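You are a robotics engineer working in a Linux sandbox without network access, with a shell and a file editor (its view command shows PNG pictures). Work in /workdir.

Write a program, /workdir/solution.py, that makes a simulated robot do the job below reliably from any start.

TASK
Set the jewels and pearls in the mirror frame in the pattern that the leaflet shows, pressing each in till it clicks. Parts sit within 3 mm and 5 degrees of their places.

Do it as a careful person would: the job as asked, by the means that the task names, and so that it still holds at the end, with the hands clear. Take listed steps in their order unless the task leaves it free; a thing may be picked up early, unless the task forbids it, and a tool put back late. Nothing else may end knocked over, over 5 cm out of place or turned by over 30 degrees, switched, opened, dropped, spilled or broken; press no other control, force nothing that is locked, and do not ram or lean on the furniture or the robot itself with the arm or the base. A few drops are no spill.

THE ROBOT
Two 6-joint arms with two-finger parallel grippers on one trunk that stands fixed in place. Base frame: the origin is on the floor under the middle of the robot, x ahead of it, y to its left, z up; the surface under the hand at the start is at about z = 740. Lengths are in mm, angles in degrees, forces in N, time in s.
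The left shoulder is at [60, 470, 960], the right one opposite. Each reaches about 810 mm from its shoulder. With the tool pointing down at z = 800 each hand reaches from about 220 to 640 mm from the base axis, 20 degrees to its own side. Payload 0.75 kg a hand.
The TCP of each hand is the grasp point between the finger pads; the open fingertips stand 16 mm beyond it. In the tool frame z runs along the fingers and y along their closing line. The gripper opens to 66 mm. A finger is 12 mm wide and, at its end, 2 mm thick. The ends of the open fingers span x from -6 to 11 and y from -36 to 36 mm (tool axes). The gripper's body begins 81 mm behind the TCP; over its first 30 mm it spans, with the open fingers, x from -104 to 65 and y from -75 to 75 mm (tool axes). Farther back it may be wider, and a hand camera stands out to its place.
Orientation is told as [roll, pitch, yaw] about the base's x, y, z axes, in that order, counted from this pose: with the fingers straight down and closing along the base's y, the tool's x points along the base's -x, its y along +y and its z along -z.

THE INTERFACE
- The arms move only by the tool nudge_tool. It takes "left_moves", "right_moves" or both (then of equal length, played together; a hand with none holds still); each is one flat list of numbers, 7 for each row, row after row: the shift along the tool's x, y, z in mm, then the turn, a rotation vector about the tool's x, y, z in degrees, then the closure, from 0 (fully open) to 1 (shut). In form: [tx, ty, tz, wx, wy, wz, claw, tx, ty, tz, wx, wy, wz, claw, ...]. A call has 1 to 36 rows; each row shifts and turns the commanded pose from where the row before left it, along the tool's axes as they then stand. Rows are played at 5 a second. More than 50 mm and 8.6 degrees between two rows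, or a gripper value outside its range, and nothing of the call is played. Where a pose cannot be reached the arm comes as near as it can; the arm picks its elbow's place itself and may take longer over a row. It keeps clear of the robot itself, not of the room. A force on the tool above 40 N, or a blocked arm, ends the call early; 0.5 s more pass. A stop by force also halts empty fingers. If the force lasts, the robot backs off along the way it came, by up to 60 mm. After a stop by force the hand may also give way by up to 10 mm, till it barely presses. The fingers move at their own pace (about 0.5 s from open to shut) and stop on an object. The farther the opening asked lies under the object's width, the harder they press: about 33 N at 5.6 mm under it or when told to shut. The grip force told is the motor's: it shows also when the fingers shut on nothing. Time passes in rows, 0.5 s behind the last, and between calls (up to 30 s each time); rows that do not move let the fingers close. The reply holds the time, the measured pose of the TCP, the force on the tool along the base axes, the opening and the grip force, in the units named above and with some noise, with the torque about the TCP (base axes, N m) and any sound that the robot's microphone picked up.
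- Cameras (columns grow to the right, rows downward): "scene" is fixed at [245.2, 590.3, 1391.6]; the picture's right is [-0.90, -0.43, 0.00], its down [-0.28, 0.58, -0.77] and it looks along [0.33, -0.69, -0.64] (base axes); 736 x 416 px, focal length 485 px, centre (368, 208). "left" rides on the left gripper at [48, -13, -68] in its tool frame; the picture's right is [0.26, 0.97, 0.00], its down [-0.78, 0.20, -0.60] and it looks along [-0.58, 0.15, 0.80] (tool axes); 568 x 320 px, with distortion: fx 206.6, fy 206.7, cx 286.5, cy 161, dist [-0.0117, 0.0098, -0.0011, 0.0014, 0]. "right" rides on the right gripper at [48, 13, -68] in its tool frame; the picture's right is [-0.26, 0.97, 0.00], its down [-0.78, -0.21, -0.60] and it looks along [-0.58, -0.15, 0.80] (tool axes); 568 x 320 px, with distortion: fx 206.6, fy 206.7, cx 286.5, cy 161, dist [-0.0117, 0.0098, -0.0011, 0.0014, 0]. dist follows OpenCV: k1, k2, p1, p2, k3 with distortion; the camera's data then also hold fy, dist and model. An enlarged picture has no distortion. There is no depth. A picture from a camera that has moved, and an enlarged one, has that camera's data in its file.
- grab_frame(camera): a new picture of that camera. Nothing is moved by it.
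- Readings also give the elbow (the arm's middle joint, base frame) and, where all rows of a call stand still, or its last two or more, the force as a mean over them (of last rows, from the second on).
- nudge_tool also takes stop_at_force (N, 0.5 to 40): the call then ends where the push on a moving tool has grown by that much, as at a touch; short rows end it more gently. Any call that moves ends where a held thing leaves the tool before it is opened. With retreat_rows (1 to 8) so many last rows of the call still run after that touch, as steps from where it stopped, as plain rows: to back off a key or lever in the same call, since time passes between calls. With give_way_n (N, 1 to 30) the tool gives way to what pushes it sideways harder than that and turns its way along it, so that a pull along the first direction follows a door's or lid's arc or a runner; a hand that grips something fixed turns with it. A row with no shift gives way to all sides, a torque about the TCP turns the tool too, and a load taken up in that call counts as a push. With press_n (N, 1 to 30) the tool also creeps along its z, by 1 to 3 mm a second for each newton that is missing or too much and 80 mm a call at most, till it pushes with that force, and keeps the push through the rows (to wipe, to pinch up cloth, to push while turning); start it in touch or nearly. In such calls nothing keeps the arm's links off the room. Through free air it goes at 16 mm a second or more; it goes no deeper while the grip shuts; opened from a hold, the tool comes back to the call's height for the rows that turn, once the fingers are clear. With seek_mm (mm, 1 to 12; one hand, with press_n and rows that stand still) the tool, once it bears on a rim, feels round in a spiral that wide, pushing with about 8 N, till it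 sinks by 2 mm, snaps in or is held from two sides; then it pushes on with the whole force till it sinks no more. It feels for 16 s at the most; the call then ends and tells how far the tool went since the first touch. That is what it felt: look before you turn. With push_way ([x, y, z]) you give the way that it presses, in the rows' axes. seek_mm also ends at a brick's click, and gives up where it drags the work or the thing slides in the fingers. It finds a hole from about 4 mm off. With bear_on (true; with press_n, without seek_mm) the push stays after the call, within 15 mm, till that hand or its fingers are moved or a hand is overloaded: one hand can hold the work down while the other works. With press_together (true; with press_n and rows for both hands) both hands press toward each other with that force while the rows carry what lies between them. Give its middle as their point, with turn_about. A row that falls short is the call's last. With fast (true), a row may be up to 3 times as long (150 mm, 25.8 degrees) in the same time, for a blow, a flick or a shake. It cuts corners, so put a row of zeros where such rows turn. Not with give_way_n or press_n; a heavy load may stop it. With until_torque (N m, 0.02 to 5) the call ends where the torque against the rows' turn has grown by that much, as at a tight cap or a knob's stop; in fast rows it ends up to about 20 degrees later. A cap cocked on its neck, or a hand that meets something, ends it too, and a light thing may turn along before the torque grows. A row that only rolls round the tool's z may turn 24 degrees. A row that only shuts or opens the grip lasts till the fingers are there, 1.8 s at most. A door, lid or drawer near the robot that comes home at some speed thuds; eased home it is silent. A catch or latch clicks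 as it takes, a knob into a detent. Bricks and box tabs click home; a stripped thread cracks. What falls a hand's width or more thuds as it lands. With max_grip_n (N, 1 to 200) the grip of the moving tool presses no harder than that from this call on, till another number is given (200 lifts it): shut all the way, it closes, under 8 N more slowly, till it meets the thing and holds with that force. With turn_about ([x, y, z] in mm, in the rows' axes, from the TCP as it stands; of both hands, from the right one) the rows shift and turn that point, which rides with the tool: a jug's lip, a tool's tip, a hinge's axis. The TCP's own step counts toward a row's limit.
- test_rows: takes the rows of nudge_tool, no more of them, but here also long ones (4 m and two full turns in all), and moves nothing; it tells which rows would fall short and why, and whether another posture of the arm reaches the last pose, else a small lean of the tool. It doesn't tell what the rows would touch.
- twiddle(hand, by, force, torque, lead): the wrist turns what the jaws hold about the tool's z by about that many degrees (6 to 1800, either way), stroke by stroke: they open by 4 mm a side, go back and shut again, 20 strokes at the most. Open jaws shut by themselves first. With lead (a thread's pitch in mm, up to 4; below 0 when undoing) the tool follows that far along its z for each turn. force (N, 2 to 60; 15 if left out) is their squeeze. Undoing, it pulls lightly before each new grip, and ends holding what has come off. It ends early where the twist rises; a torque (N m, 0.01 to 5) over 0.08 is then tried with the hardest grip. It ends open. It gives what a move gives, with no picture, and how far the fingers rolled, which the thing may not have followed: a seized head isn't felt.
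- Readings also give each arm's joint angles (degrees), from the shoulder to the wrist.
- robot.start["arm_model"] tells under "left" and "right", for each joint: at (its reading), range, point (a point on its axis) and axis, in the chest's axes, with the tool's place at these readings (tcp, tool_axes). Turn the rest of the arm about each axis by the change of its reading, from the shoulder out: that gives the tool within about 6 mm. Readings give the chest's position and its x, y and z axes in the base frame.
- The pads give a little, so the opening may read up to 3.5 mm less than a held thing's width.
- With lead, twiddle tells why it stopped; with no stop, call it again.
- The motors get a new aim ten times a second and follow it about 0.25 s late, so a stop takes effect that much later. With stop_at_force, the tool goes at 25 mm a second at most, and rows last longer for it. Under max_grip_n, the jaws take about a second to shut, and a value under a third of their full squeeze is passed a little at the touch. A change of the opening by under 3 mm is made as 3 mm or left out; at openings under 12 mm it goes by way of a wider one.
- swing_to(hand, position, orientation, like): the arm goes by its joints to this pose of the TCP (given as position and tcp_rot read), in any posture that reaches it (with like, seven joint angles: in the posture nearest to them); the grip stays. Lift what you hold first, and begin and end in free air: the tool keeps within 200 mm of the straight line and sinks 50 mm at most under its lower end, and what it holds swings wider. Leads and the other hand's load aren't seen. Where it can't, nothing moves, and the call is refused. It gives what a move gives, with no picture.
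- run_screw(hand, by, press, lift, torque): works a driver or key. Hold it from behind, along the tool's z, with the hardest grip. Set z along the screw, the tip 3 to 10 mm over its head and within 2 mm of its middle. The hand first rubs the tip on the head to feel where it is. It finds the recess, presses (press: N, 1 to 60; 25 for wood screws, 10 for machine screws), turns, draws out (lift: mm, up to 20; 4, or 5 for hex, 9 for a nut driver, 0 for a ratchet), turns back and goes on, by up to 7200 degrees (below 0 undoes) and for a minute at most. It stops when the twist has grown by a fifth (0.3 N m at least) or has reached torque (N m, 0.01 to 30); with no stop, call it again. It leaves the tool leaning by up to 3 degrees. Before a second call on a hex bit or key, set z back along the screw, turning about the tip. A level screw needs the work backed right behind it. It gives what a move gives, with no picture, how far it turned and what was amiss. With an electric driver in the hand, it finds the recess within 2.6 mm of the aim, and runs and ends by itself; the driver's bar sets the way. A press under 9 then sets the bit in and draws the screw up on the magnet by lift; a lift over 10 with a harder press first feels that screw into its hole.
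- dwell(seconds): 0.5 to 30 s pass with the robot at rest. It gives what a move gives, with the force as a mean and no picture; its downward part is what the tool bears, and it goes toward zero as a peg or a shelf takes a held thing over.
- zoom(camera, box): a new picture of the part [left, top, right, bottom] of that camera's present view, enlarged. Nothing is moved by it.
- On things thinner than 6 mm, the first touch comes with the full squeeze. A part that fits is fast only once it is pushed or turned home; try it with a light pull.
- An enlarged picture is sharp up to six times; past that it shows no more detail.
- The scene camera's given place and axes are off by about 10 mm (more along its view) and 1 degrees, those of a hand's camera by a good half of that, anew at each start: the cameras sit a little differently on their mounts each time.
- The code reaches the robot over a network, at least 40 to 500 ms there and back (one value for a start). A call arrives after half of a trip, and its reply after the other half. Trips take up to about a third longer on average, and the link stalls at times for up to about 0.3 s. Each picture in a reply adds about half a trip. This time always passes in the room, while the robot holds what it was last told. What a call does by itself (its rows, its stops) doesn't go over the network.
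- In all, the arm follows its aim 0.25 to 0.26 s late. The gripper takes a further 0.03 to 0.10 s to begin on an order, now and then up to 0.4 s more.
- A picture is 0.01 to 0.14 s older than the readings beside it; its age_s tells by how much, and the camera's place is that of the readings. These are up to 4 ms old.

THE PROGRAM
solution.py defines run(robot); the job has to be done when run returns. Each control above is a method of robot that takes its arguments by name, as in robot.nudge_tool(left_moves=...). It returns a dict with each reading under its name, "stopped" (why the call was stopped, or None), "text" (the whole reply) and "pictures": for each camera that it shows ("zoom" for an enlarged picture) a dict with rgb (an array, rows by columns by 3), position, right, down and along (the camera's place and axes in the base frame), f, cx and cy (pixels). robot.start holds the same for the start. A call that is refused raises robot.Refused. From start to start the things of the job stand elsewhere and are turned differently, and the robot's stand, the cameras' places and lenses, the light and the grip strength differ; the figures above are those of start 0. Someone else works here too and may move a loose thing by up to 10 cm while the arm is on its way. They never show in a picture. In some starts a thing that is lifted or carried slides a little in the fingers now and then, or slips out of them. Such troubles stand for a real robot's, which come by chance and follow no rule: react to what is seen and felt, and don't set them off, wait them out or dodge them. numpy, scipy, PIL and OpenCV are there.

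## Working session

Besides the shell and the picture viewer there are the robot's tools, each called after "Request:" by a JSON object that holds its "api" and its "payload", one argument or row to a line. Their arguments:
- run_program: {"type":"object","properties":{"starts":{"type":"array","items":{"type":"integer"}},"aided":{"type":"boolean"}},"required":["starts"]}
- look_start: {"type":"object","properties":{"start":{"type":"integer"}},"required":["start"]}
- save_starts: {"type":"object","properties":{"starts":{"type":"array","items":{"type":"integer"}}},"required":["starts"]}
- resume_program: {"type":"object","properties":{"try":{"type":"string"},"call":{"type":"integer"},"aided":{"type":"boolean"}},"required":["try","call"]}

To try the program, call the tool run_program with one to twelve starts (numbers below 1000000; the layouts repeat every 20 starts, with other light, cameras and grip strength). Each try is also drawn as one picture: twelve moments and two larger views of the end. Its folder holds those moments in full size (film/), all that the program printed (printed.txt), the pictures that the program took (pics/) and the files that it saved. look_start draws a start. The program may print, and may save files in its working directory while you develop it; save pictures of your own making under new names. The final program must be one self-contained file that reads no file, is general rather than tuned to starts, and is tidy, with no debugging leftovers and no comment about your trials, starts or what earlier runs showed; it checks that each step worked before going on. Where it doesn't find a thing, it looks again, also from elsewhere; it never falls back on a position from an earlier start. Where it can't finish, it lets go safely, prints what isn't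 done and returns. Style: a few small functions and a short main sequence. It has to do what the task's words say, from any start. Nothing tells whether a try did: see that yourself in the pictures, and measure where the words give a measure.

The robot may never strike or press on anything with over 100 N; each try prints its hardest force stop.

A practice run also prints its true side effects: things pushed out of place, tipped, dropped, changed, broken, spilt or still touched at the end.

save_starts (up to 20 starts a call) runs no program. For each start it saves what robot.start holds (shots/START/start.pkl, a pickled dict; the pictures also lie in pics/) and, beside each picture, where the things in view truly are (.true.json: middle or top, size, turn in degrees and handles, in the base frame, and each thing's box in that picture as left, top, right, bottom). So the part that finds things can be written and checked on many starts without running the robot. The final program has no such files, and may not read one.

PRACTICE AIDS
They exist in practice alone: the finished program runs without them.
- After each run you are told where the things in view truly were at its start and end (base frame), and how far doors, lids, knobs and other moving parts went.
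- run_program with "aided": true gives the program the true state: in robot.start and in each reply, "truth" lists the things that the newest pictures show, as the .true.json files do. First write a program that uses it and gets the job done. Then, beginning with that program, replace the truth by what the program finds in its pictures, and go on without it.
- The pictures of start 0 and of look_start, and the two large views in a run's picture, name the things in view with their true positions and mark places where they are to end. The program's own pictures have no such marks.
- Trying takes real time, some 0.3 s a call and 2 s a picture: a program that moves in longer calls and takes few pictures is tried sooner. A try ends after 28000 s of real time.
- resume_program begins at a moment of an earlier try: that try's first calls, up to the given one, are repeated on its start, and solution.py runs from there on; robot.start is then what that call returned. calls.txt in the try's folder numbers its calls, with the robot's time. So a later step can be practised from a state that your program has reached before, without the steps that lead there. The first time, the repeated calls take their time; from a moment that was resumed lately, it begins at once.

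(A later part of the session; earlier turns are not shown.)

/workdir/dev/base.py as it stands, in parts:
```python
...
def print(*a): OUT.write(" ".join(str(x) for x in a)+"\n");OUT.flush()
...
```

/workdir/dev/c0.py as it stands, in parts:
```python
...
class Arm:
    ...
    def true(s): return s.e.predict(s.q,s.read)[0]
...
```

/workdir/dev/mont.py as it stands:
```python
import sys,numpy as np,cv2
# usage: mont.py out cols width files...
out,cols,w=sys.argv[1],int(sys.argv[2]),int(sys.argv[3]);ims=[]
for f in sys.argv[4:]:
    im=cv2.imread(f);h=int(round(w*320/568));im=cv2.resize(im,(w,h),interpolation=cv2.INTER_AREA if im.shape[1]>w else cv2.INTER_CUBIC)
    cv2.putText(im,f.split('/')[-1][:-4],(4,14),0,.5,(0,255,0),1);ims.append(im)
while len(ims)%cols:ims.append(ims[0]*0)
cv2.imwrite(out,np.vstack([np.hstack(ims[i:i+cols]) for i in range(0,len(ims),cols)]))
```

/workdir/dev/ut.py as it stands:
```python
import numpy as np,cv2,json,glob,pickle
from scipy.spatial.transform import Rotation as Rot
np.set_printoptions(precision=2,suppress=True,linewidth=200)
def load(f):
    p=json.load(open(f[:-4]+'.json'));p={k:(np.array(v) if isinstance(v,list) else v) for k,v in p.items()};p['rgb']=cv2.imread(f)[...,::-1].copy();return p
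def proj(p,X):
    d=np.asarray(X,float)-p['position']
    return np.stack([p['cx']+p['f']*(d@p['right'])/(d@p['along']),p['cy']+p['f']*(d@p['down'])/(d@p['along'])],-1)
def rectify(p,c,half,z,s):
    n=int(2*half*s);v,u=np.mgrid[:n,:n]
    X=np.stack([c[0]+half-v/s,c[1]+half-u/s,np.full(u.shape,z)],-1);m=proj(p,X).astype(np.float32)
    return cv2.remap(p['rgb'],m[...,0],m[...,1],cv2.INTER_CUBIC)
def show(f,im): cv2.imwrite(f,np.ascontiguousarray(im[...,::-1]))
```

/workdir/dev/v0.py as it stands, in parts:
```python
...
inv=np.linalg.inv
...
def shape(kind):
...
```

View /workdir/tmp/a.png

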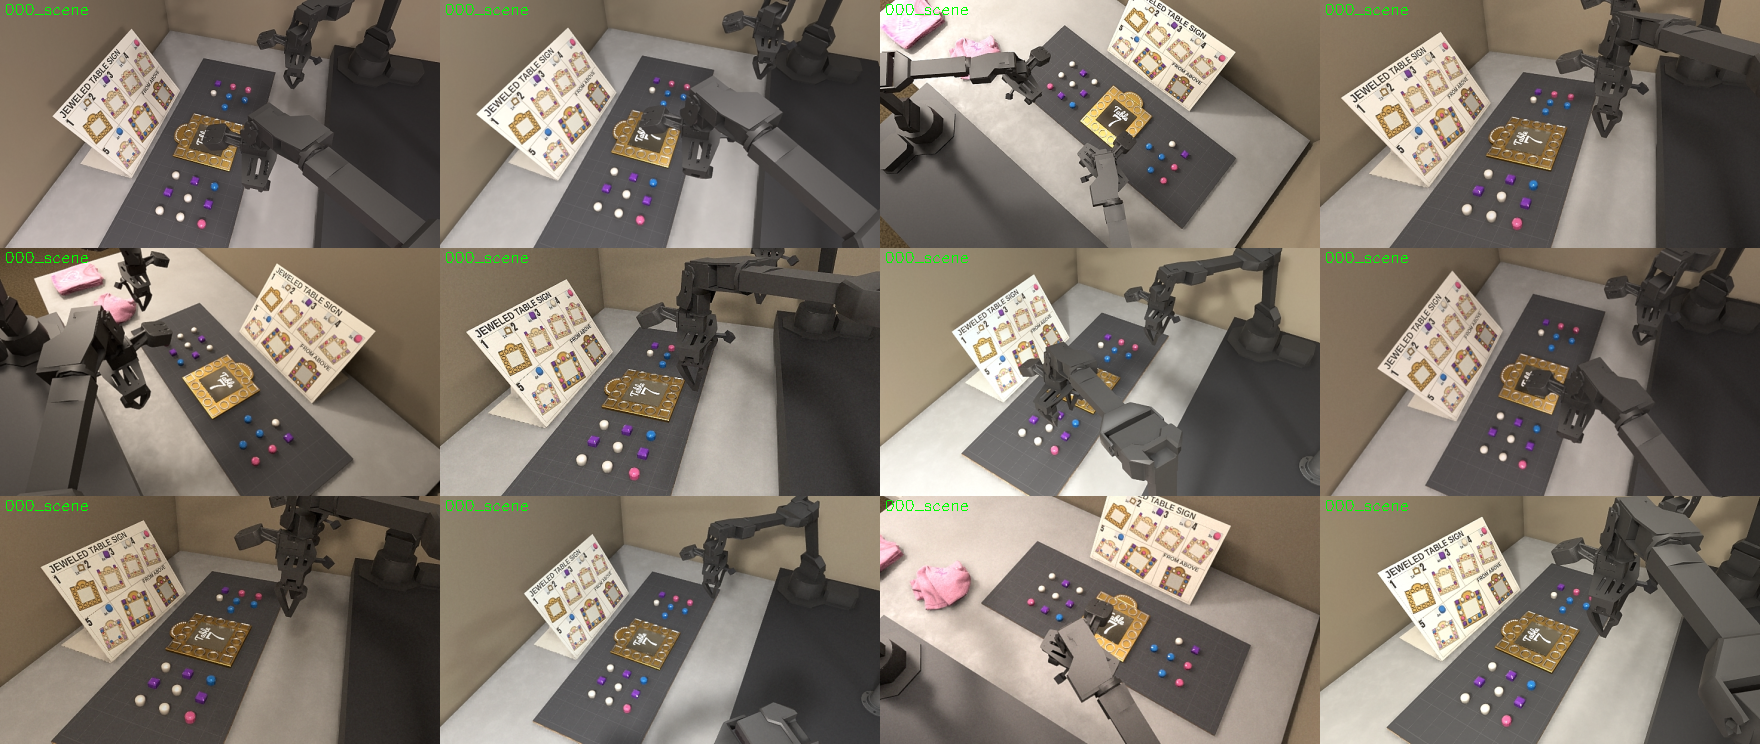

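```bash
cd /workdir; cat > dev/p1.py <<'E'
"""Sets the jewels and pearls in the mirror frame in the pattern that the leaflet shows.

The scene camera reads the leaflet and finds the frame and the loose jewels. The frame is drawn
within easy reach; each jewel is taken, aimed and pressed under the eye of a hand camera till it
snaps; then the frame is pushed back. Poses are 4 x 4 matrices in the base frame; a step is a
shift (mm) followed by a rotation vector (degrees).
"""
import itertools
from collections import Counter, namedtuple

import cv2
import numpy as np
from numpy.linalg import inv, norm
from scipy.ndimage import gaussian_filter1d, maximum_filter1d
from scipy.optimize import linear_sum_assignment
from scipy.spatial.transform import Rotation

# The kit. The frame's origin is its middle, level with the rims; its x points to the crest.
STEPS = ("purple", "pearl", "pink", "blue")
SOCKETS = [s for s in itertools.product(range(-2, 3), repeat=2) if 2 in np.abs(s)]
PITCH, HALF_FRAME, RIM_HEIGHT, MIRROR_DEPTH, SEAT_DEPTH = 40.0, 100.0, 14.0, 2.0, 3.5
ROUND_RIM, SQUARE_RIM, HALF_RIM = 14.65, 14.1, 1.0
CHROMA = {"pink": (0.8, 0.35), "purple": (0.65, 0.9), "blue": (-1.0, 0.4)}

# The robot.
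TIP = np.array([7.5, 0, 16])  # the fingertips' corner that is lowest when the tool leans out
DOWN = np.diag([-1.0, 1, -1])
UP = np.array([0.0, 0, 1])
TABLE = 740.0


# ---------------------------------------------------------------- geometry

def pose(rotation=np.eye(3), position=(0, 0, 0)):
    T = np.eye(4)
    T[:3, :3], T[:3, 3] = rotation, position
    return T


def turn(vector):
    return Rotation.from_rotvec(vector, degrees=True).as_matrix()


def upright(position, yaw=0.0):
    return pose(turn(UP * yaw), position)


def heading(vector):
    return np.degrees(np.arctan2(vector[1], vector[0]))


def lean(T):
    return np.degrees(np.arccos(np.clip(T[2, 2], -1, 1)))


def apply(T, points):
    return np.asarray(points, float) @ T[:3, :3].T + T[:3, 3]


def unit(v):
    return v / norm(v, axis=-1, keepdims=True)


def shifted(T, shift):
    return pose(T[:3, :3], T[:3, 3] + shift)


def stepped(T, step, pivot):
    R = turn(step[3:])
    return pose(R, pivot - R @ pivot + step[:3]) @ T


def difference(A, B, point):
    """The step that takes pose B to pose A, at a point that rides with them."""
    rotation = Rotation.from_matrix(A[:3, :3] @ B[:3, :3].T).as_rotvec(degrees=True)
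    return np.r_[apply(A, point) - apply(B, point), rotation]


def spread(*deviations):
    return np.diag(np.square(deviations))


def ring(radius, z, count, phase=0):
    a = np.radians(phase + np.arange(count) * 360 / count)
    return np.stack([radius * np.cos(a), radius * np.sin(a), np.full(count, z)], -1)


def jewel_shape(kind):
    """Corner points of a jewel that stands on the origin."""
    if kind == "purple":
        return np.array([[sx * a * half, sy * b * half, z]
                         for half, z in ((11.5, 0), (11.5, 12.5), (9.3, 16.2), (6, 19))
                         for a, b in ((1, 0.852), (0.852, 1)) for sx in (-1, 1) for sy in (-1, 1)])
    if kind == "pearl":
        dome = [ring(12 * np.cos(a) ** 1.21, 11.7 + 9.3 * np.sin(a) ** 1.21, 36)
                for a in np.radians(np.arange(0, 90, 9))]
        return np.vstack([ring(12, 0, 36)] + dome)
    return np.vstack([ring(12.1, 0, 12), ring(12.1, 12.1, 12), ring(9.5, 16.6, 12, 15), ring(5.7, 19, 12)])


def rim_shape():
    """Points along the middle of the sockets' rims, and their outward directions."""
    points, normals, around = [], [], ring(1, 0, 36)
    for i, j in SOCKETS:
        centre = np.array([i, j, 0]) * PITCH
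        if abs(i) == abs(j):
            for n, along in itertools.product(around[::9], np.linspace(-11, 11, 9)):
                points.append(centre + SQUARE_RIM * n + along * np.cross(n, UP))
                normals.append(n)
        else:
            points += list(centre + ROUND_RIM * around)
            normals += list(around)
    return np.array(points), np.array(normals)


def finger_shape(sign, opening, backs, thick=0.17):
    """Corner points of a finger in the tool frame, at these distances behind its end."""
    return np.array([[2.5 + a * (5.6 + 0.3 * b), sign * (opening / 2 + y), 16.6 - b]
                     for b in backs for a in (-1, 1) for y in (-0.6, 1.9 + thick * b)])


SHAPES = {kind: jewel_shape(kind) for kind in STEPS}
RIMS = rim_shape()


# ---------------------------------------------------------------- pictures

def camera_pose(picture):
    u, _, v = np.linalg.svd(np.array([picture["right"], picture["down"], picture["along"]], float).T)
    return pose(u @ v, picture["position"])


class View:
    """A picture with its camera's pose and a mask of what is not hidden in it."""

    def __init__(self, picture, T=None):
        self.rgb = cv2.GaussianBlur(picture["rgb"].astype(np.float32), (0, 0), 0.8)
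        self.raw = picture["rgb"]  #D
        self.f, self.centre = picture["f"], np.array([picture["cx"], picture["cy"]]) - 0.5
        self.T = camera_pose(picture) if T is None else T
        self.eye = self.T[:3, 3]
        self.free = np.ones(self.rgb.shape[:2], np.float32)

    def project(self, points):
        c = apply(inv(self.T), points)
        return self.centre + self.f * c[..., :2] / np.maximum(c[..., 2:], 1e-3)

    def sample(self, points):
        """The colours seen at a 2-d array of points, and whether each is in plain view."""
        uv = np.clip(self.project(points), -1e4, 1e4).astype(np.float32)
        rgb, free = (cv2.remap(image, uv[..., 0], uv[..., 1], cv2.INTER_LINEAR) for image in (self.rgb, self.free))
        return rgb, free > 0.99

    def hide(self, points):
        points = points[apply(inv(self.T), points)[:, 2] > 5]
        if len(points) > 2:
            cv2.fillConvexPoly(self.free, cv2.convexHull(np.round(self.project(points)).astype(np.int32)), 0)

    def from_above(self, z, cell):
        """The reachable part of the plane at height z as a map: its points, colours and mask."""
        x, y = np.mgrid[250:800:cell, -550:550:cell]
        points = np.stack([x, y, np.full_like(x, z)], -1)
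        rgb, free = self.sample(points)
        return points, balanced(rgb, rgb[free]), free


def chroma(rgb):
    log = np.log(rgb + 12)
    return log[..., [0, 2]] - log[..., 1:2]


def balanced(rgb, surroundings):
    """Takes out the colour cast, given surroundings that are mostly grey."""
    cast = np.clip(np.median(chroma(surroundings.reshape(-1, 3)), axis=0), -0.25, 0.25)
    return (rgb + 12) * np.exp([-cast[0], 0, -cast[1]]).astype(np.float32) - 11


def likeness(rgb, kind):
    """How much each colour looks like gold, like white or like a coloured jewel, from 0 to 1."""
    c = chroma(rgb)
    if kind == "gold":
        return np.clip((-c[..., 1] - 0.22) / 0.2, 0, 1)
    if kind == "pearl":
        return np.clip((0.3 - norm(c, axis=-1)) / 0.1, 0, 1)
    d = unit(np.array(CHROMA[kind]))
    return np.clip((c @ d - 1.3 * np.abs(c @ [d[1], -d[0]]) - 0.05) / 0.2, 0, 1)


def blobs(mask, least, most):
    """Middles (column, row) and boxes' sizes of the patches with an area in this range."""
    _, _, stats, middles = cv2.connectedComponentsWithStats(mask.astype(np.uint8))
    keep = [k for k in range(1, len(stats)) if least <= stats[k, 4] <= most]
    return middles[keep], stats[keep, 2:4]


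def find_frame(view, z):
    """The rough pose of the frame: the best match of a gold border with a crest, or None."""
    cell = 2.5
    points, rgb, free = view.from_above(z, cell)
    gold = ((likeness(rgb, "gold") - 0.4) * free).astype(np.float32)
    grid = np.stack(np.mgrid[-165:165.1:cell, -165:165.1:cell], -1)
    best = (0.2, None)
    for yaw in range(0, 360, 4):
        x, y = np.moveaxis(grid @ turn(UP * yaw)[:2, :2], -1, 0)
        out = np.maximum(abs(x), abs(y))
        plate = (out > 60) & (out < HALF_FRAME) | (x > HALF_FRAME) & (np.hypot(x - 88, y) < 42)
        template = np.where(plate, 1.0, -1.0 * ((out > HALF_FRAME) & (out < 132)))
        match = cv2.filter2D(gold, -1, template / plate.sum(), borderType=cv2.BORDER_CONSTANT)
        if match.max() > best[0]:
            best = (match.max(), upright(points.reshape(-1, 3)[match.argmax()], yaw))
    note("   find_frame", best[0])  #D
    return best[1]


def find_jewels(view, z):
    """Kinds and rough places of the jewel-sized patches on the plane at height z."""
    points, rgb, free = view.from_above(z + 11, 1.0)
    light = np.clip(rgb.mean(-1), 0, 255).astype(np.uint8)
    ground = cv2.medianBlur(light, 71).astype(float)
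    found = []
    for kind in STEPS:
        mask = (likeness(rgb, kind) > 0.5) & free
        if kind == "pearl":
            mask &= light > 1.45 * ground + 5
        mask = cv2.morphologyEx(mask.astype(np.uint8), cv2.MORPH_CLOSE, np.ones((3, 3)))
        mask = cv2.morphologyEx(mask, cv2.MORPH_OPEN, cv2.getStructuringElement(cv2.MORPH_ELLIPSE, (9, 9)))
        for middle, size in zip(*blobs(mask, 200, 1400)):
            if size.min() > 14 and size.max() < 60:
                found.append((kind, points[0, 0] + [middle[1], middle[0], -11]))
    return found


def leaflet_box(view):
    """The part of the picture where gold is printed on white paper."""
    rgb = balanced(view.rgb, view.rgb[view.rgb.mean(-1) > np.percentile(view.rgb.mean(-1), 85)])
    paper = likeness(rgb, "pearl") * (rgb.mean(-1) > 0.7 * np.percentile(rgb.mean(-1), 97))
    gold = likeness(rgb, "gold") * view.free
    detail = np.abs(gold - cv2.blur(gold, (7, 7)))
    printed = cv2.GaussianBlur((detail * cv2.blur(paper, (21, 21))).astype(np.float32), (0, 0), 14)
    _, labels = cv2.connectedComponents((printed > 0.3 * printed.max()).astype(np.uint8))
    left, top, width, height = cv2.boundingRect((labels == labels.flat[printed.argmax()]).astype(np.uint8))
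    return np.array([left + width / 2, top + height / 2]), max(width / 1.7, height) / 2 + 8


def read_pattern(view):
    """Finds the leaflet's drawing of the full frame by its purple corners: {socket: kind}, or None."""
    rgb = balanced(view.rgb, view.rgb[view.rgb.mean(-1) > np.percentile(view.rgb.mean(-1), 70)])
    maps = {kind: cv2.blur(likeness(rgb, kind), (3, 3)) for kind in STEPS + ("gold",)}
    corners = blobs(maps["purple"] > 0.5, 8, 2500)[0]
    best = (0.0, None)
    for a, b, d in itertools.permutations(corners, 3):
        (bx, by), (dx, dy) = b - a, d - a
        sides = sorted([np.hypot(bx, by), np.hypot(dx, dy)])
        if sides[1] > 2.5 * sides[0] or bx * dy - by * dx < 0.5 * sides[0] * sides[1]:
            continue
        gaps = norm(corners - (b + d - a), axis=1)
        if gaps.min() < 0.25 * sides[0]:
            H = cv2.getPerspectiveTransform(np.float32([[2, 2], [2, -2], [-2, -2], [-2, 2]]),
                                            np.float32([a, b, corners[gaps.argmin()], d]))
            best = max(best, rate_drawing(maps, H), key=lambda rated: rated[0])
    note("   pattern", best[0])  #D
    return best[1]


def rate_drawing(maps, H):
    """How well the grid H covers a full frame with its crest ahead, and the pattern that it shows."""
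    def at(kind, spots):
        uv = cv2.perspectiveTransform(np.float32([spots]), H)
        return cv2.remap(maps[kind], uv[..., 0], uv[..., 1], cv2.INTER_LINEAR)[0]

    votes = np.array([at(kind, SOCKETS) for kind in STEPS])
    beyond = np.array([[x, y] for x in (2.65, 2.8, 2.95) for y in (-0.4, 0, 0.4)])
    crest = [at("gold", beyond @ turn(UP * yaw)[:2, :2]).mean() for yaw in (0, 90, 180, 270)]
    border = at("gold", [[s * 2.35, t] for s in (-1, 1) for t in (-1.5, -0.5, 0.5, 1.5)]).mean()
    if votes.max(0).min() < 0.4 or border < 0.4 or crest[0] < max(crest[1:]) + 0.15:
        return 0.0, None
    return votes.max(0).mean() + border + crest[0], {s: STEPS[k] for s, k in zip(SOCKETS, votes.argmax(0))}


def find_mount(view, opening):
    """The camera's true pose in the tool frame, from the open fingertips against a light ground."""
    x, y = np.mgrid[30:-10:-0.1, -55:55:0.1]
    rgb, free = view.sample(np.stack([x, y, np.full_like(x, TIP[2])], -1))
    grey = rgb.mean(-1)
    dark = free & (grey < 0.55 * np.median(grey[free & (abs(y) < 15)]))
    corners, offsets = [], np.arange(-9.5, 10) / 10
    for sign in (-1, 1):
        count, labels, stats, _ = cv2.connectedComponentsWithStats((dark & (y * sign > 12)).astype(np.uint8))
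        if count < 2:
            return None
        inward = np.where(labels == 1 + stats[1:, 4].argmax(), x - 0.5 * sign * y, -np.inf)
        i, j = np.unravel_index(inward.argmax(), x.shape)
        if not 10 <= i < len(x) - 60 or abs(y[i, j]) > 50:
            return None
        across = np.diff(grey[i + 10:i + 60, j - 10:j + 11].mean(0)) ** 2
        along = np.diff(grey[i - 10:i + 11, j + sign * 8 - 2:j + sign * 8 + 3].mean(1)) ** 2
        corners.append([x[i, j] - along @ offsets / along.sum(), y[i, j] + across @ offsets / across.sum(), TIP[2]])
    a, b = np.array(corners) - view.eye
    twist, scale = 90 - heading(b - a), opening / norm(b - a)
    if abs(twist) > 5 or abs(scale - 1) > 0.2:
        return None
    return pose(turn(UP * twist) @ view.T[:3, :3], TIP - turn(UP * twist) @ (a + b) / 2 * scale)


# ---------------------------------------------------------------- fitting shapes to edges

Fit = namedtuple("Fit", "pose support count information")


def align(scores, offsets, J, noise, cov, centre, blur, tries):
    """The step that lays model points on their edges.

    scores[p, k] tells how much of an edge lies offsets[k] from point p; J turns a step into the
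    points' offsets; centre and cov describe the step's prior. Several first guesses are refined
    from coarse to fine. Gives the best step, the trust in each point and the information gained.
    """
    prior, rows, cell = inv(cov), np.arange(len(J)), offsets[1] - offsets[0]
    steps = np.random.default_rng(0).standard_normal((tries, 6)) @ np.linalg.cholesky(cov).T + centre
    steps[0] = 0
    JJ = (J[:, :, None] * J[:, None]).reshape(len(J), 36)
    for width in np.geomspace(blur, cell, 6):
        kernel = np.exp(-0.5 * ((offsets[:, None] - offsets) / width) ** 2)
        mass = scores @ kernel
        mean, trust = (scores * offsets) @ kernel / (mass + 1e-9), mass / (mass + 0.6)
        trust[:, [0, -1]] = 0
        for _ in range(4):
            at = np.clip(np.round((steps @ J.T - offsets[0]) / cell).astype(int), 0, len(offsets) - 1)
            weight = trust[rows, at] / (width ** 2 + noise ** 2) / 3
            H = (weight @ JJ).reshape(-1, 6, 6) + prior
            steps = np.linalg.solve(H, ((weight * mean[rows, at]) @ J + prior @ centre)[..., None])[..., 0]
    best = (trust[rows, at].sum(1) - 0.5 * ((steps - centre) @ prior * (steps - centre)).sum(1)).argmax()
    return steps[best], trust[rows, at[best]], H[best] - prior


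def fit(edges, guess, pivot, cov, rounds):
    """Refines a pose in rounds of (reach, blur, tries); edges(pose, reach) scores the picture."""
    total, T = np.zeros(6), guess
    for reach, blur, tries in rounds:
        points, normals, noise, offsets, scores = edges(T, reach)
        if len(points) < 15:
            return Fit(guess, 0.0, 0, np.zeros((6, 6)))
        J = np.hstack([normals, np.radians(np.cross(points - pivot - total[:3], normals))])
        step, trust, information = align(scores, offsets, J, noise, cov, -total, blur, tries)
        total = total + step
        T = stepped(guess, total, pivot)
    return Fit(T, trust.mean(), len(trust), information)


def profiles(view, points, normals, tangents, offsets, width):
    """Colours along a line through each point, and where these lines are in plain view."""
    lines = points[:, None] + offsets[:, None] * normals[:, None]
    samples = [view.sample(lines + side * tangents[:, None]) for side in (0, -width, width)]
    return np.mean([rgb for rgb, _ in samples], 0), samples[0][1]


def ahead(profile, cells):
    return np.roll(profile, -cells, 1)


def rim_edges(view, frame, reach):
    """Scores for a silver band between gold across each visible piece of the rims."""
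    points, normals = apply(frame, RIMS[0]), RIMS[1] @ frame[:3, :3].T
    tangents = np.cross(normals, frame[:3, 2])
    uv = view.project(points)
    a, b = unit(view.project(points + 0.1 * tangents) - uv + 1e-9), view.project(points + 0.1 * normals) - uv
    sharpness = 10 * np.abs(a[:, 0] * b[:, 1] - a[:, 1] * b[:, 0])
    keep = (sharpness > 0.7) & view.sample(points[None])[1][0]
    points, normals, tangents, sharpness = points[keep], normals[keep], tangents[keep], sharpness[keep]
    if not keep.any():
        return points, None, None, None, None
    cell = 0.2
    offsets, half = np.arange(-reach - 2, reach + 2 + cell / 2, cell), round(HALF_RIM / cell)
    rgb, free = profiles(view, points, normals, tangents, offsets, 0.5)
    log = np.log(gaussian_filter1d(rgb, 0.7, axis=1) + 15)
    gold = log[..., 0] - log[..., 2]
    more_gold, lighter = np.gradient(gold, cell, axis=1), np.gradient(log[..., 1], cell, axis=1)

    def peaks(slope):
        strength = (slope * np.hypot(0.5, 1.5 / sharpness)[:, None] / 0.12) ** 2
        return strength / (1 + strength) * (slope / (maximum_filter1d(slope, 7, axis=1) + 1e-6)) ** 3

    outer = ahead(peaks(np.hypot(2 * np.maximum(more_gold, 0), 0.5 * lighter)), half)
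    inner = ahead(peaks(np.hypot(2 * np.maximum(-more_gold, 0), 0.7 * lighter)), -half)
    silver = np.clip((np.maximum(ahead(gold, 2 * half), ahead(gold, -2 * half)) - gold + 0.05) / 0.25, 0, 1)
    scores = silver * (0.25 * outer + 0.15 * inner + 0.6 * outer * inner) * (free & ahead(free, 2 * half))
    sight, within = unit(np.cross(points - view.eye, tangents)), abs(offsets) <= reach
    return points, sight / (sight * normals).sum(1)[:, None], 0.4 / sharpness, offsets[within], scores[:, within]


def fit_frame(view, guess, pivot, cov):
    reach = np.clip(2 + 3 * np.sqrt(np.diag(cov)[:3].max()), 5, 16)
    return fit(lambda T, r: rim_edges(view, T, r), guess, pivot, cov,
               ((reach, 1.2, 300), (2.5, 0.8, 1), (2.5, 0.4, 1)))


def outline(view, corners):
    """Points spread evenly along the silhouette of a convex body, and their outward directions."""
    hull = corners[cv2.convexHull(view.project(corners).astype(np.float32), returnPoints=False)[:, 0]]
    hull = np.vstack([hull, hull[:1]])
    way = np.r_[0, np.cumsum(norm(np.diff(view.project(hull), axis=0), axis=1))]
    marks = (np.arange(90) + 0.5) / 90 * way[-1]
    points = np.stack([np.interp(marks, way, hull[:, k]) for k in range(3)], -1)
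    normals = unit(np.cross(points - view.eye, np.diff(hull, axis=0)[np.searchsorted(way, marks) - 1]))
    return points, normals * np.sign((normals * (points - corners.mean(0))).sum(1))[:, None]


def jewel_edges(view, kind, T, reach):
    """Scores for the border between a jewel of this kind and its background, all round it."""
    points, normals = outline(view, apply(T, SHAPES[kind]))
    keep = view.sample(points[None])[1][0]
    points, normals = points[keep], normals[keep]
    if not keep.any():
        return points, None, None, None, None
    cell, pixel = 0.1, norm(points.mean(0) - view.eye) / view.f
    offsets, k = np.arange(-reach - 1, reach + 1 + cell / 2, cell), int(np.clip(np.hypot(0.25, 2.5 * pixel) / cell, 3, 10))
    rgb, free = profiles(view, points, normals, unit(np.cross(normals, points - view.eye)), offsets, 0.3)
    rgb = gaussian_filter1d(rgb, 1, axis=1)
    slope = np.gradient(np.log(rgb + 15), axis=1) * k
    jump = norm(slope - np.median([ahead(slope, -k), ahead(slope, k), 0 * slope], axis=0), axis=-1)
    edge = jump ** 2 / (jump ** 2 + 0.06 ** 2) * (jump / (maximum_filter1d(jump, 2 * k + 1, axis=1) + 1e-6)) ** 6
    if kind == "pearl":
        light, gold = np.log(rgb.mean(-1) + 12), chroma(rgb) @ [1, -1]
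        contrast = np.maximum(ahead(light, -2 * k) - ahead(light, k), ahead(gold, k) - ahead(gold, -k))
        calm = 1 / (1 + (norm(ahead(slope, k + 1), axis=-1) / 0.06) ** 2)
        fitting = np.clip(0.4 + 3 * contrast, 0.3, 1) * (0.15 + 0.85 * calm)
    else:
        like = likeness(rgb, kind)
        fitting = (0.1 + 0.9 * ahead(like, -k)) * (1 - 0.9 * ahead(like, k + 2))
    scores, within = edge * fitting * (ahead(free, k) & ahead(free, -k)), abs(offsets) <= reach
    return points, normals, np.full(len(points), 0.3 * pixel), offsets[within], scores[:, within]


def fit_jewel(view, kind, guess, cov, yaws=(0,)):
    reach = np.clip(1 + 2.2 * np.sqrt(np.diag(cov)[:3].max()), 2.5, 14)
    rounds = ((reach, min(reach / 3, 2), 100), (1.5, 0.5, 1), (1, 0.25, 1), (1, 0.15, 1))
    fits = [fit(lambda T, r: jewel_edges(view, kind, T, r), guess @ upright((0, 0, 0), yaw),
                apply(guess, 9 * UP), cov, rounds) for yaw in yaws]
    return max(fits, key=lambda f: f.support)
E
cat > dev/t5.py <<'E'
import sys,pickle,time,glob;sys.path.insert(0,'dev')
import p1;from p1 import *
from ut import load,show
np.set_printoptions(precision=0,suppress=True,linewidth=200)
N=[];p1.note=lambda *a:N.append(round(float(a[1]),2))
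TR=dict(purple=[(485,215),(550,155),(615,215),(615,-295)],pearl=[(550,215),(550,275),(615,155),(615,275),(615,-235)],blue=[(485,155),(485,-235),(550,-235),(550,-175)],pink=[(485,275),(485,-295),(550,-295)])
ims=[]
for k in range(20):
    p=pickle.load(open(f'shots/{k}/start.pkl','rb'))['pictures']['scene'];v=View(p);t=time.time()
    F=find_frame(v,763);t=time.time()-t
    J=find_jewels(v,749);off=F[:2,3]-[555,-10] if F is not None else 0
    d=[min(norm(X[:2]-off-q) for q in TR[kind]) for kind,X in J]
    if F is not None: v.hide(apply(F,ring(165,0,12)))
    c,h=leaflet_box(v)
    print(k,N[-1],None if F is None else (F[:2,3],round(heading(F[:,0]))),'ok',sum(x<25 for x in d),'maxerr',round(max(x for x in d if x<25)),'false',[(a,X[:2]) for (a,X),x in zip(J,d) if x>=25],round(t,1))
    im=p['rgb'].copy();cv2.rectangle(im,(int(c[0]-h*1.77),int(c[1]-h)),(int(c[0]+h*1.77),int(c[1]+h)),(0,255,0),2);ims.append(cv2.resize(im,(294,166),interpolation=cv2.INTER_AREA))
show('tmp/a.png',np.vstack([np.hstack(ims[i:i+5]) for i in range(0,20,5)]))
for f in sorted(glob.glob('runs/005_start*/pics/00[4-9]_zoom.png')):
    t=time.time();P=read_pattern(View(load(f)));print(f,N[-1],P and ''.join(P[s][:2]+' ' for s in SOCKETS),round(time.time()-t,1))
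E
python3 dev/t5.py
```

```text
0 0.69 (array([578.,   8.]), 0) ok 13 maxerr 17 false [('purple', array([507., 289.])), ('purple', array([ 511., -287.])), ('purple', array([ 577., -288.])), ('pearl', array([399., 297.])), ('pearl', array([ 406., -176.])), ('pearl', array([ 509., -438.])), ('pearl', array([610., -16.])), ('pearl', array([736., 462.]))] 0.3
1 0.62 (array([548.,   5.]), 0) ok 16 maxerr 10 false [('purple', array([ 479., -281.])), ('purple', array([484., 285.])), ('purple', array([ 544., -282.])), ('pearl', array([306.,   3.])), ('pearl', array([ 310., -403.])), ('pearl', array([381., 150.])), ('pearl', array([385., 310.])), ('pearl', array([586.,  21.])), ('pearl', array([586., -15.])), ('pearl', array([739., 418.]))] 0.3
2 0.53 (array([570.,  -2.]), 0) ok 16 maxerr 12 false [('purple', array([500., 278.])), ('purple', array([ 569., -294.])), ('pearl', array([317., -69.])), ('pearl', array([386.,   6.])), ('pearl', array([398., 312.])), ('pearl', array([400., 109.])), ('pearl', array([546., -12.])), ('pearl', array([757., 427.]))] 0.3
3 0.6 (array([552.,  -2.]), 0) ok 16 maxerr 12 false [('purple', array([ 485., -285.])), ('purple', array([487., 289.])), ('purple', array([ 550., -283.])), ('pearl', array([386., 473.])), ('pearl', array([381., 365.])), ('pearl', array([455., 470.])), ('pearl', array([513., 452.])), ('pearl', array([574.,  -5.]))] 0.3
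4 0.68 (array([558.,   2.]), 0) ok 13 maxerr 17 false [('purple', array([485., 281.])), ('purple', array([ 495., -296.])), ('purple', array([ 562., -295.])), ('pearl', array([ 269., -488.])), ('pearl', array([ 275., -430.])), ('pearl', array([382., 298.])), ('pearl', array([ 444., -449.])), ('pearl', array([589., -20.])), ('pearl', array([735., 419.]))] 0.3
5 0.68 (array([550., -10.]), 0) ok 15 maxerr 19 false [('purple', array([ 485., -294.])), ('purple', array([ 552., -294.])), ('pearl', array([269., 421.])), ('pearl', array([278.,  97.])), ('pearl', array([273., 239.])), ('pearl', array([ 381., -326.])), ('pearl', array([371., 460.])), ('pearl', array([469., 537.])), ('pearl', array([579., -14.])), ('pearl', array([ 601., -472.]))] 0.3
6 0.68 (array([550.,  10.]), 0) ok 12 maxerr 15 false [('purple', array([485., 285.])), ('purple', array([ 543., -280.])), ('pearl', array([ 373., -401.])), ('pearl', array([ 383., -470.])), ('pearl', array([384., 301.])), ('pearl', array([ 566., -430.])), ('pearl', array([578., -14.])), ('pearl', array([ 664., -432.])), ('pearl', array([736., 403.]))] 0.3
7 0.2 (array([518.,  -2.]), -96) ok 2 maxerr 24 false [('purple', array([501., 214.])), ('purple', array([499., 276.])), ('purple', array([ 506., -312.])), ('purple', array([565., 150.])), ('purple', array([ 575., -315.])), ('purple', array([635., 214.])), ('pearl', array([391., 376.])), ('pearl', array([394., 181.])), ('pearl', array([398., -29.])), ('pearl', array([514., 448.])), ('pearl', array([ 549., -477.])), ('pearl', array([569., 213.])), ('pearl', array([635., 275.])), ('pearl', array([ 642., -255.])), ('pearl', array([762.,  48.])), ('pearl', array([ 766., -192.])), ('pearl', array([792., -43.])), ('pink', array([500., 276.])), ('blue', array([502., 152.])), ('blue', array([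 573., -190.])), ('blue', array([ 574., -253.]))] 0.3
8 0.61 (array([550., -18.]), 0) ok 16 maxerr 13 false [('purple', array([484., 264.])), ('purple', array([ 551., -311.])), ('pearl', array([314.,  17.])), ('pearl', array([383., 306.])), ('pearl', array([383., 150.])), ('pearl', array([590., -37.])), ('pearl', array([592.,  -0.])), ('pearl', array([699., 429.]))] 0.3
9 0.69 (array([550.,  -8.]), 0) ok 13 maxerr 19 false [('purple', array([483., 273.])), ('purple', array([ 486., -306.])), ('purple', array([ 552., -307.])), ('pearl', array([379., 291.])), ('pearl', array([ 384., -224.])), ('pearl', array([ 451., -461.])), ('pearl', array([583., -31.])), ('pearl', array([729., 432.]))] 0.3
10 0.63 (array([538.,  25.]), 0) ok 16 maxerr 23 false [('purple', array([ 470., -252.])), ('purple', array([479., 292.])), ('purple', array([ 533., -252.])), ('pearl', array([378., 361.])), ('pearl', array([ 422., -397.])), ('pearl', array([ 475., -398.]))] 0.4
11 0.41 (array([545.,  -2.]), 0) ok 16 maxerr 12 false [('purple', array([ 474., -279.])), ('purple', array([486., 283.])), ('purple', array([ 537., -279.])), ('pearl', array([333.,  61.])), ('pearl', array([ 363., -428.])), ('pearl', array([ 371., -182.])), ('pearl', array([426., 156.]))] 0.3
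12 0.72 (array([552.,  10.]), 0) ok 15 maxerr 12 false [('purple', array([484., 287.])), ('purple', array([ 552., -282.])), ('pearl', array([ 282., -464.])), ('pearl', array([ 350., -427.])), ('pearl', array([ 359., -486.])), ('pearl', array([380., 281.])), ('pearl', array([ 555., -435.])), ('pearl', array([ 670., -436.])), ('pearl', array([684., 454.]))] 0.3
13 0.66 (array([550.,  30.]), 0) ok 15 maxerr 16 false [('purple', array([ 484., -247.])), ('purple', array([487., 301.])), ('purple', array([ 547., -247.])), ('pearl', array([ 313., -363.])), ('pearl', array([ 363., -130.])), ('pearl', array([383., 290.])), ('pearl', array([384., -75.])), ('pearl', array([ 504., -395.])), ('pearl', array([ 555., -390.])), ('pearl', array([ 681., -387.]))] 0.3
14 0.27 (array([555., -12.]), 0) ok 12 maxerr 10 false [('purple', array([ 492., -291.])), ('purple', array([ 558., -298.])), ('pearl', array([382.,  93.])), ('pearl', array([ 450., -458.])), ('pearl', array([ 497., -484.])), ('pearl', array([ 520., -445.])), ('pearl', array([554., -40.])), ('pearl', array([571., 437.])), ('pearl', array([ 650., -449.])), ('pearl', array([ 739., -258.]))] 0.3
15 0.63 (array([565., -12.]), 0) ok 12 maxerr 24 false [('purple', array([491., 268.])), ('purple', array([ 571., -323.])), ('pearl', array([388., 298.])), ('pearl', array([ 547., -480.])), ('pearl', array([597., -39.])), ('pearl', array([ 637., -262.])), ('pearl', array([685., -57.])), ('pearl', array([738., 419.])), ('pink', array([ 509., -319.]))] 0.3
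16 0.65 (array([530.,  -2.]), 0) ok 13 maxerr 13 false [('purple', array([ 463., -291.])), ('purple', array([467., 272.])), ('purple', array([ 527., -291.])), ('pearl', array([ 259., -219.])), ('pearl', array([ 273., -279.])), ('pearl', array([367., 294.])), ('pearl', array([713., 415.]))] 0.3
17 0.28 (array([548.,  -8.]), 0) ok 15 maxerr 14 false [('purple', array([ 470., -302.])), ('purple', array([471., 274.])), ('purple', array([ 536., -304.])), ('pearl', array([366.,  71.])), ('pearl', array([367., 349.])), ('pearl', array([ 362., -443.])), ('pearl', array([ 485., -463.])), ('pearl', array([ 507., -517.])), ('pearl', array([540., 443.])), ('pearl', array([564.,   2.]))] 0.3
18 0.69 (array([572., -22.]), 0) ok 13 maxerr 16 false [('purple', array([503., 259.])), ('purple', array([ 504., -316.])), ('purple', array([ 570., -317.])), ('pearl', array([398., 300.])), ('pearl', array([ 401., -303.])), ('pearl', array([ 462., -464.])), ('pearl', array([603., -46.])), ('pearl', array([735., 429.]))] 0.3
19 0.56 (array([552., -28.]), 0) ok 15 maxerr 18 false [('purple', array([ 488., -294.])), ('purple', array([ 550., -293.])), ('pearl', array([307., 136.])), ('pearl', array([341., -30.])), ('pearl', array([343.,  73.])), ('pearl', array([ 391., -323.])), ('pearl', array([412., 166.])), ('pearl', array([467.,  64.])), ('pearl', array([577., -29.])), ('pearl', array([ 733., -449.]))] 0.3
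runs/005_start0/pics/004_zoom.png 0.0 None 0.0
runs/005_start0/pics/005_zoom.png 0.0 None 0.0
runs/005_start0/pics/006_zoom.png 0.0 None 0.0
runs/005_start0/pics/007_zoom.png 0.0 None 0.0
runs/005_start0/pics/008_zoom.png 0.0 None 0.0
runs/005_start0/pics/009_zoom.png 0.0 None 0.0
runs/005_start3/pics/004_zoom.png 0.0 None 0.0
runs/005_start3/pics/005_zoom.png 0.0 None 0.0
runs/005_start3/pics/006_zoom.png 0.0 None 0.0
runs/005_start3/pics/007_zoom.png 0.0 None 0.0
runs/005_start3/pics/008_zoom.png 0.0 None 0.0
runs/005_start3/pics/009_zoom.png 0.0 None 0.0
```

View /workdir/tmp/a.png

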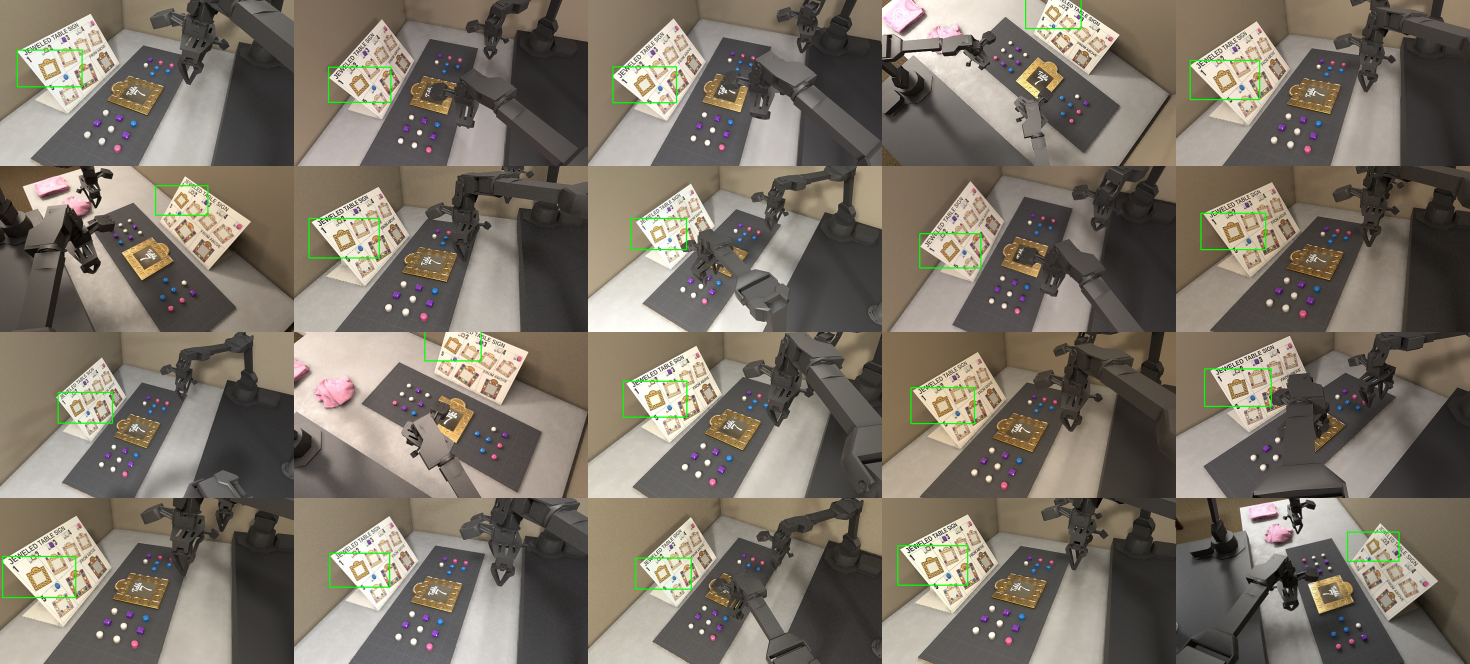

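```bash
cd /workdir; cat > dev/t6.py <<'E'
import sys,pickle,json,glob;sys.path.insert(0,'dev')
import p1;from p1 import *
np.set_printoptions(precision=2,suppress=True,linewidth=200)
D={k:[] for k in STEPS}
for k in range(20):
    p=pickle.load(open(f'shots/{k}/start.pkl','rb'))['pictures']['scene'];v=View(p)
    _,rgb,free=None,*v.sample(v.from_above(760,5)[0]);im=balanced(v.rgb,rgb[free])
    for t in json.load(open(f'shots/{k}/pics/000_scene.true.json'))['things']:
        kind=[s for s in STEPS if s in t['name']]
        if not kind:continue
        l,tp,r,b=t['box'];c=im[(tp+b)//2-2:(tp+b)//2+3,(l+r)//2-2:(l+r)//2+3].reshape(-1,3);ch=np.median(chroma(c),0)
        D[kind[0]].append([*ch,heading(ch),norm(ch),np.median(c.mean(1))/np.median(im[tp-4:b+4,l-4:r+4].mean(-1)[[0,-1]])])
for k in D:print(k,np.percentile(D[k],[3,25,50,75,97],axis=0).T.round(2).tolist())
E
python3 dev/t6.py; python3 dev/mont.py tmp/a.png 3 600 runs/005_start0/pics/00{5,6,7}_zoom.png runs/005_start3/pics/00{5,6,7}_zoom.png
```

```text
Traceback (most recent call last):
  File "/workdir/dev/t6.py", line 11, in <module>
    l,tp,r,b=t['box'];c=im[(tp+b)//2-2:(tp+b)//2+3,(l+r)//2-2:(l+r)//2+3].reshape(-1,3);ch=np.median(chroma(c),0)
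             ~^^^^^^^
KeyError: 'box'
```

View /workdir/tmp/a.png

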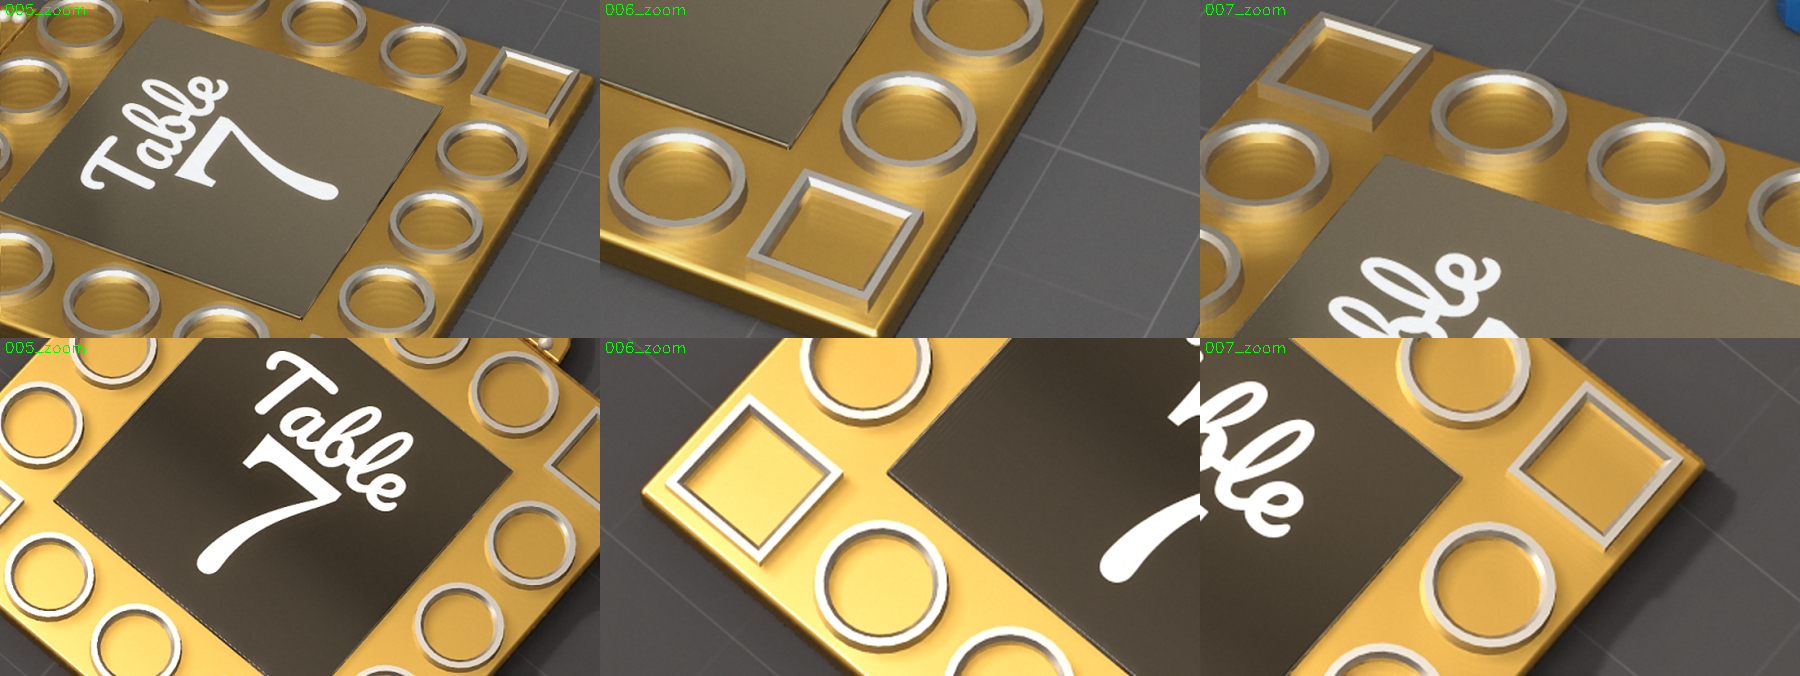

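```bash
cd /workdir; sed -i "s/if not kind:continue/if not kind or 'box' not in t:continue/" dev/t6.py; python3 dev/t6.py; python3 dev/mont.py tmp/a.png 6 300 runs/005_start0/pics/0{04,08,09,10,11,12,13}_zoom.png runs/003_start{0,15}/pics/*zoom.png | head; ls runs/003_start0/pics runs/003_start15/pics runs/002_start1/pics| grep png | tr '\n' ' '
```

```text
purple [[0.41, 0.53, 0.56, 0.59, 0.63], [0.68, 0.85, 0.89, 0.93, 0.97], [56.81, 57.21, 57.68, 58.2, 60.29], [0.79, 1.0, 1.05, 1.1, 1.16], [1.16, 1.51, 1.6, 1.65, 1.79]]
pearl [[-0.06, -0.03, -0.02, -0.01, 0.03], [-0.05, -0.02, 0.01, 0.03, 0.05], [-164.17, -78.7, 126.26, 142.87, 176.14], [0.01, 0.02, 0.03, 0.05, 0.07], [2.04, 2.6, 2.9, 3.06, 3.27]]
pink [[0.43, 0.54, 0.61, 0.68, 0.72], [0.25, 0.31, 0.33, 0.35, 0.37], [25.41, 26.86, 27.58, 30.0, 34.33], [0.51, 0.63, 0.7, 0.76, 0.81], [1.63, 1.99, 2.14, 2.25, 2.39]]
blue [[-0.82, -0.75, -0.71, -0.66, -0.54], [0.34, 0.4, 0.43, 0.44, 0.46], [144.82, 147.65, 149.1, 150.41, 152.47], [0.65, 0.77, 0.83, 0.87, 0.94], [1.51, 1.67, 1.74, 1.81, 1.95]]
000_left.png 000_right.png 000_scene.png 000_left.png 000_right.png 000_scene.png 001_zoom.png 002_zoom.png 003_zoom.png 000_left.png 000_right.png 000_scene.png 001_zoom.png 002_zoom.png 003_zoom.png 
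```

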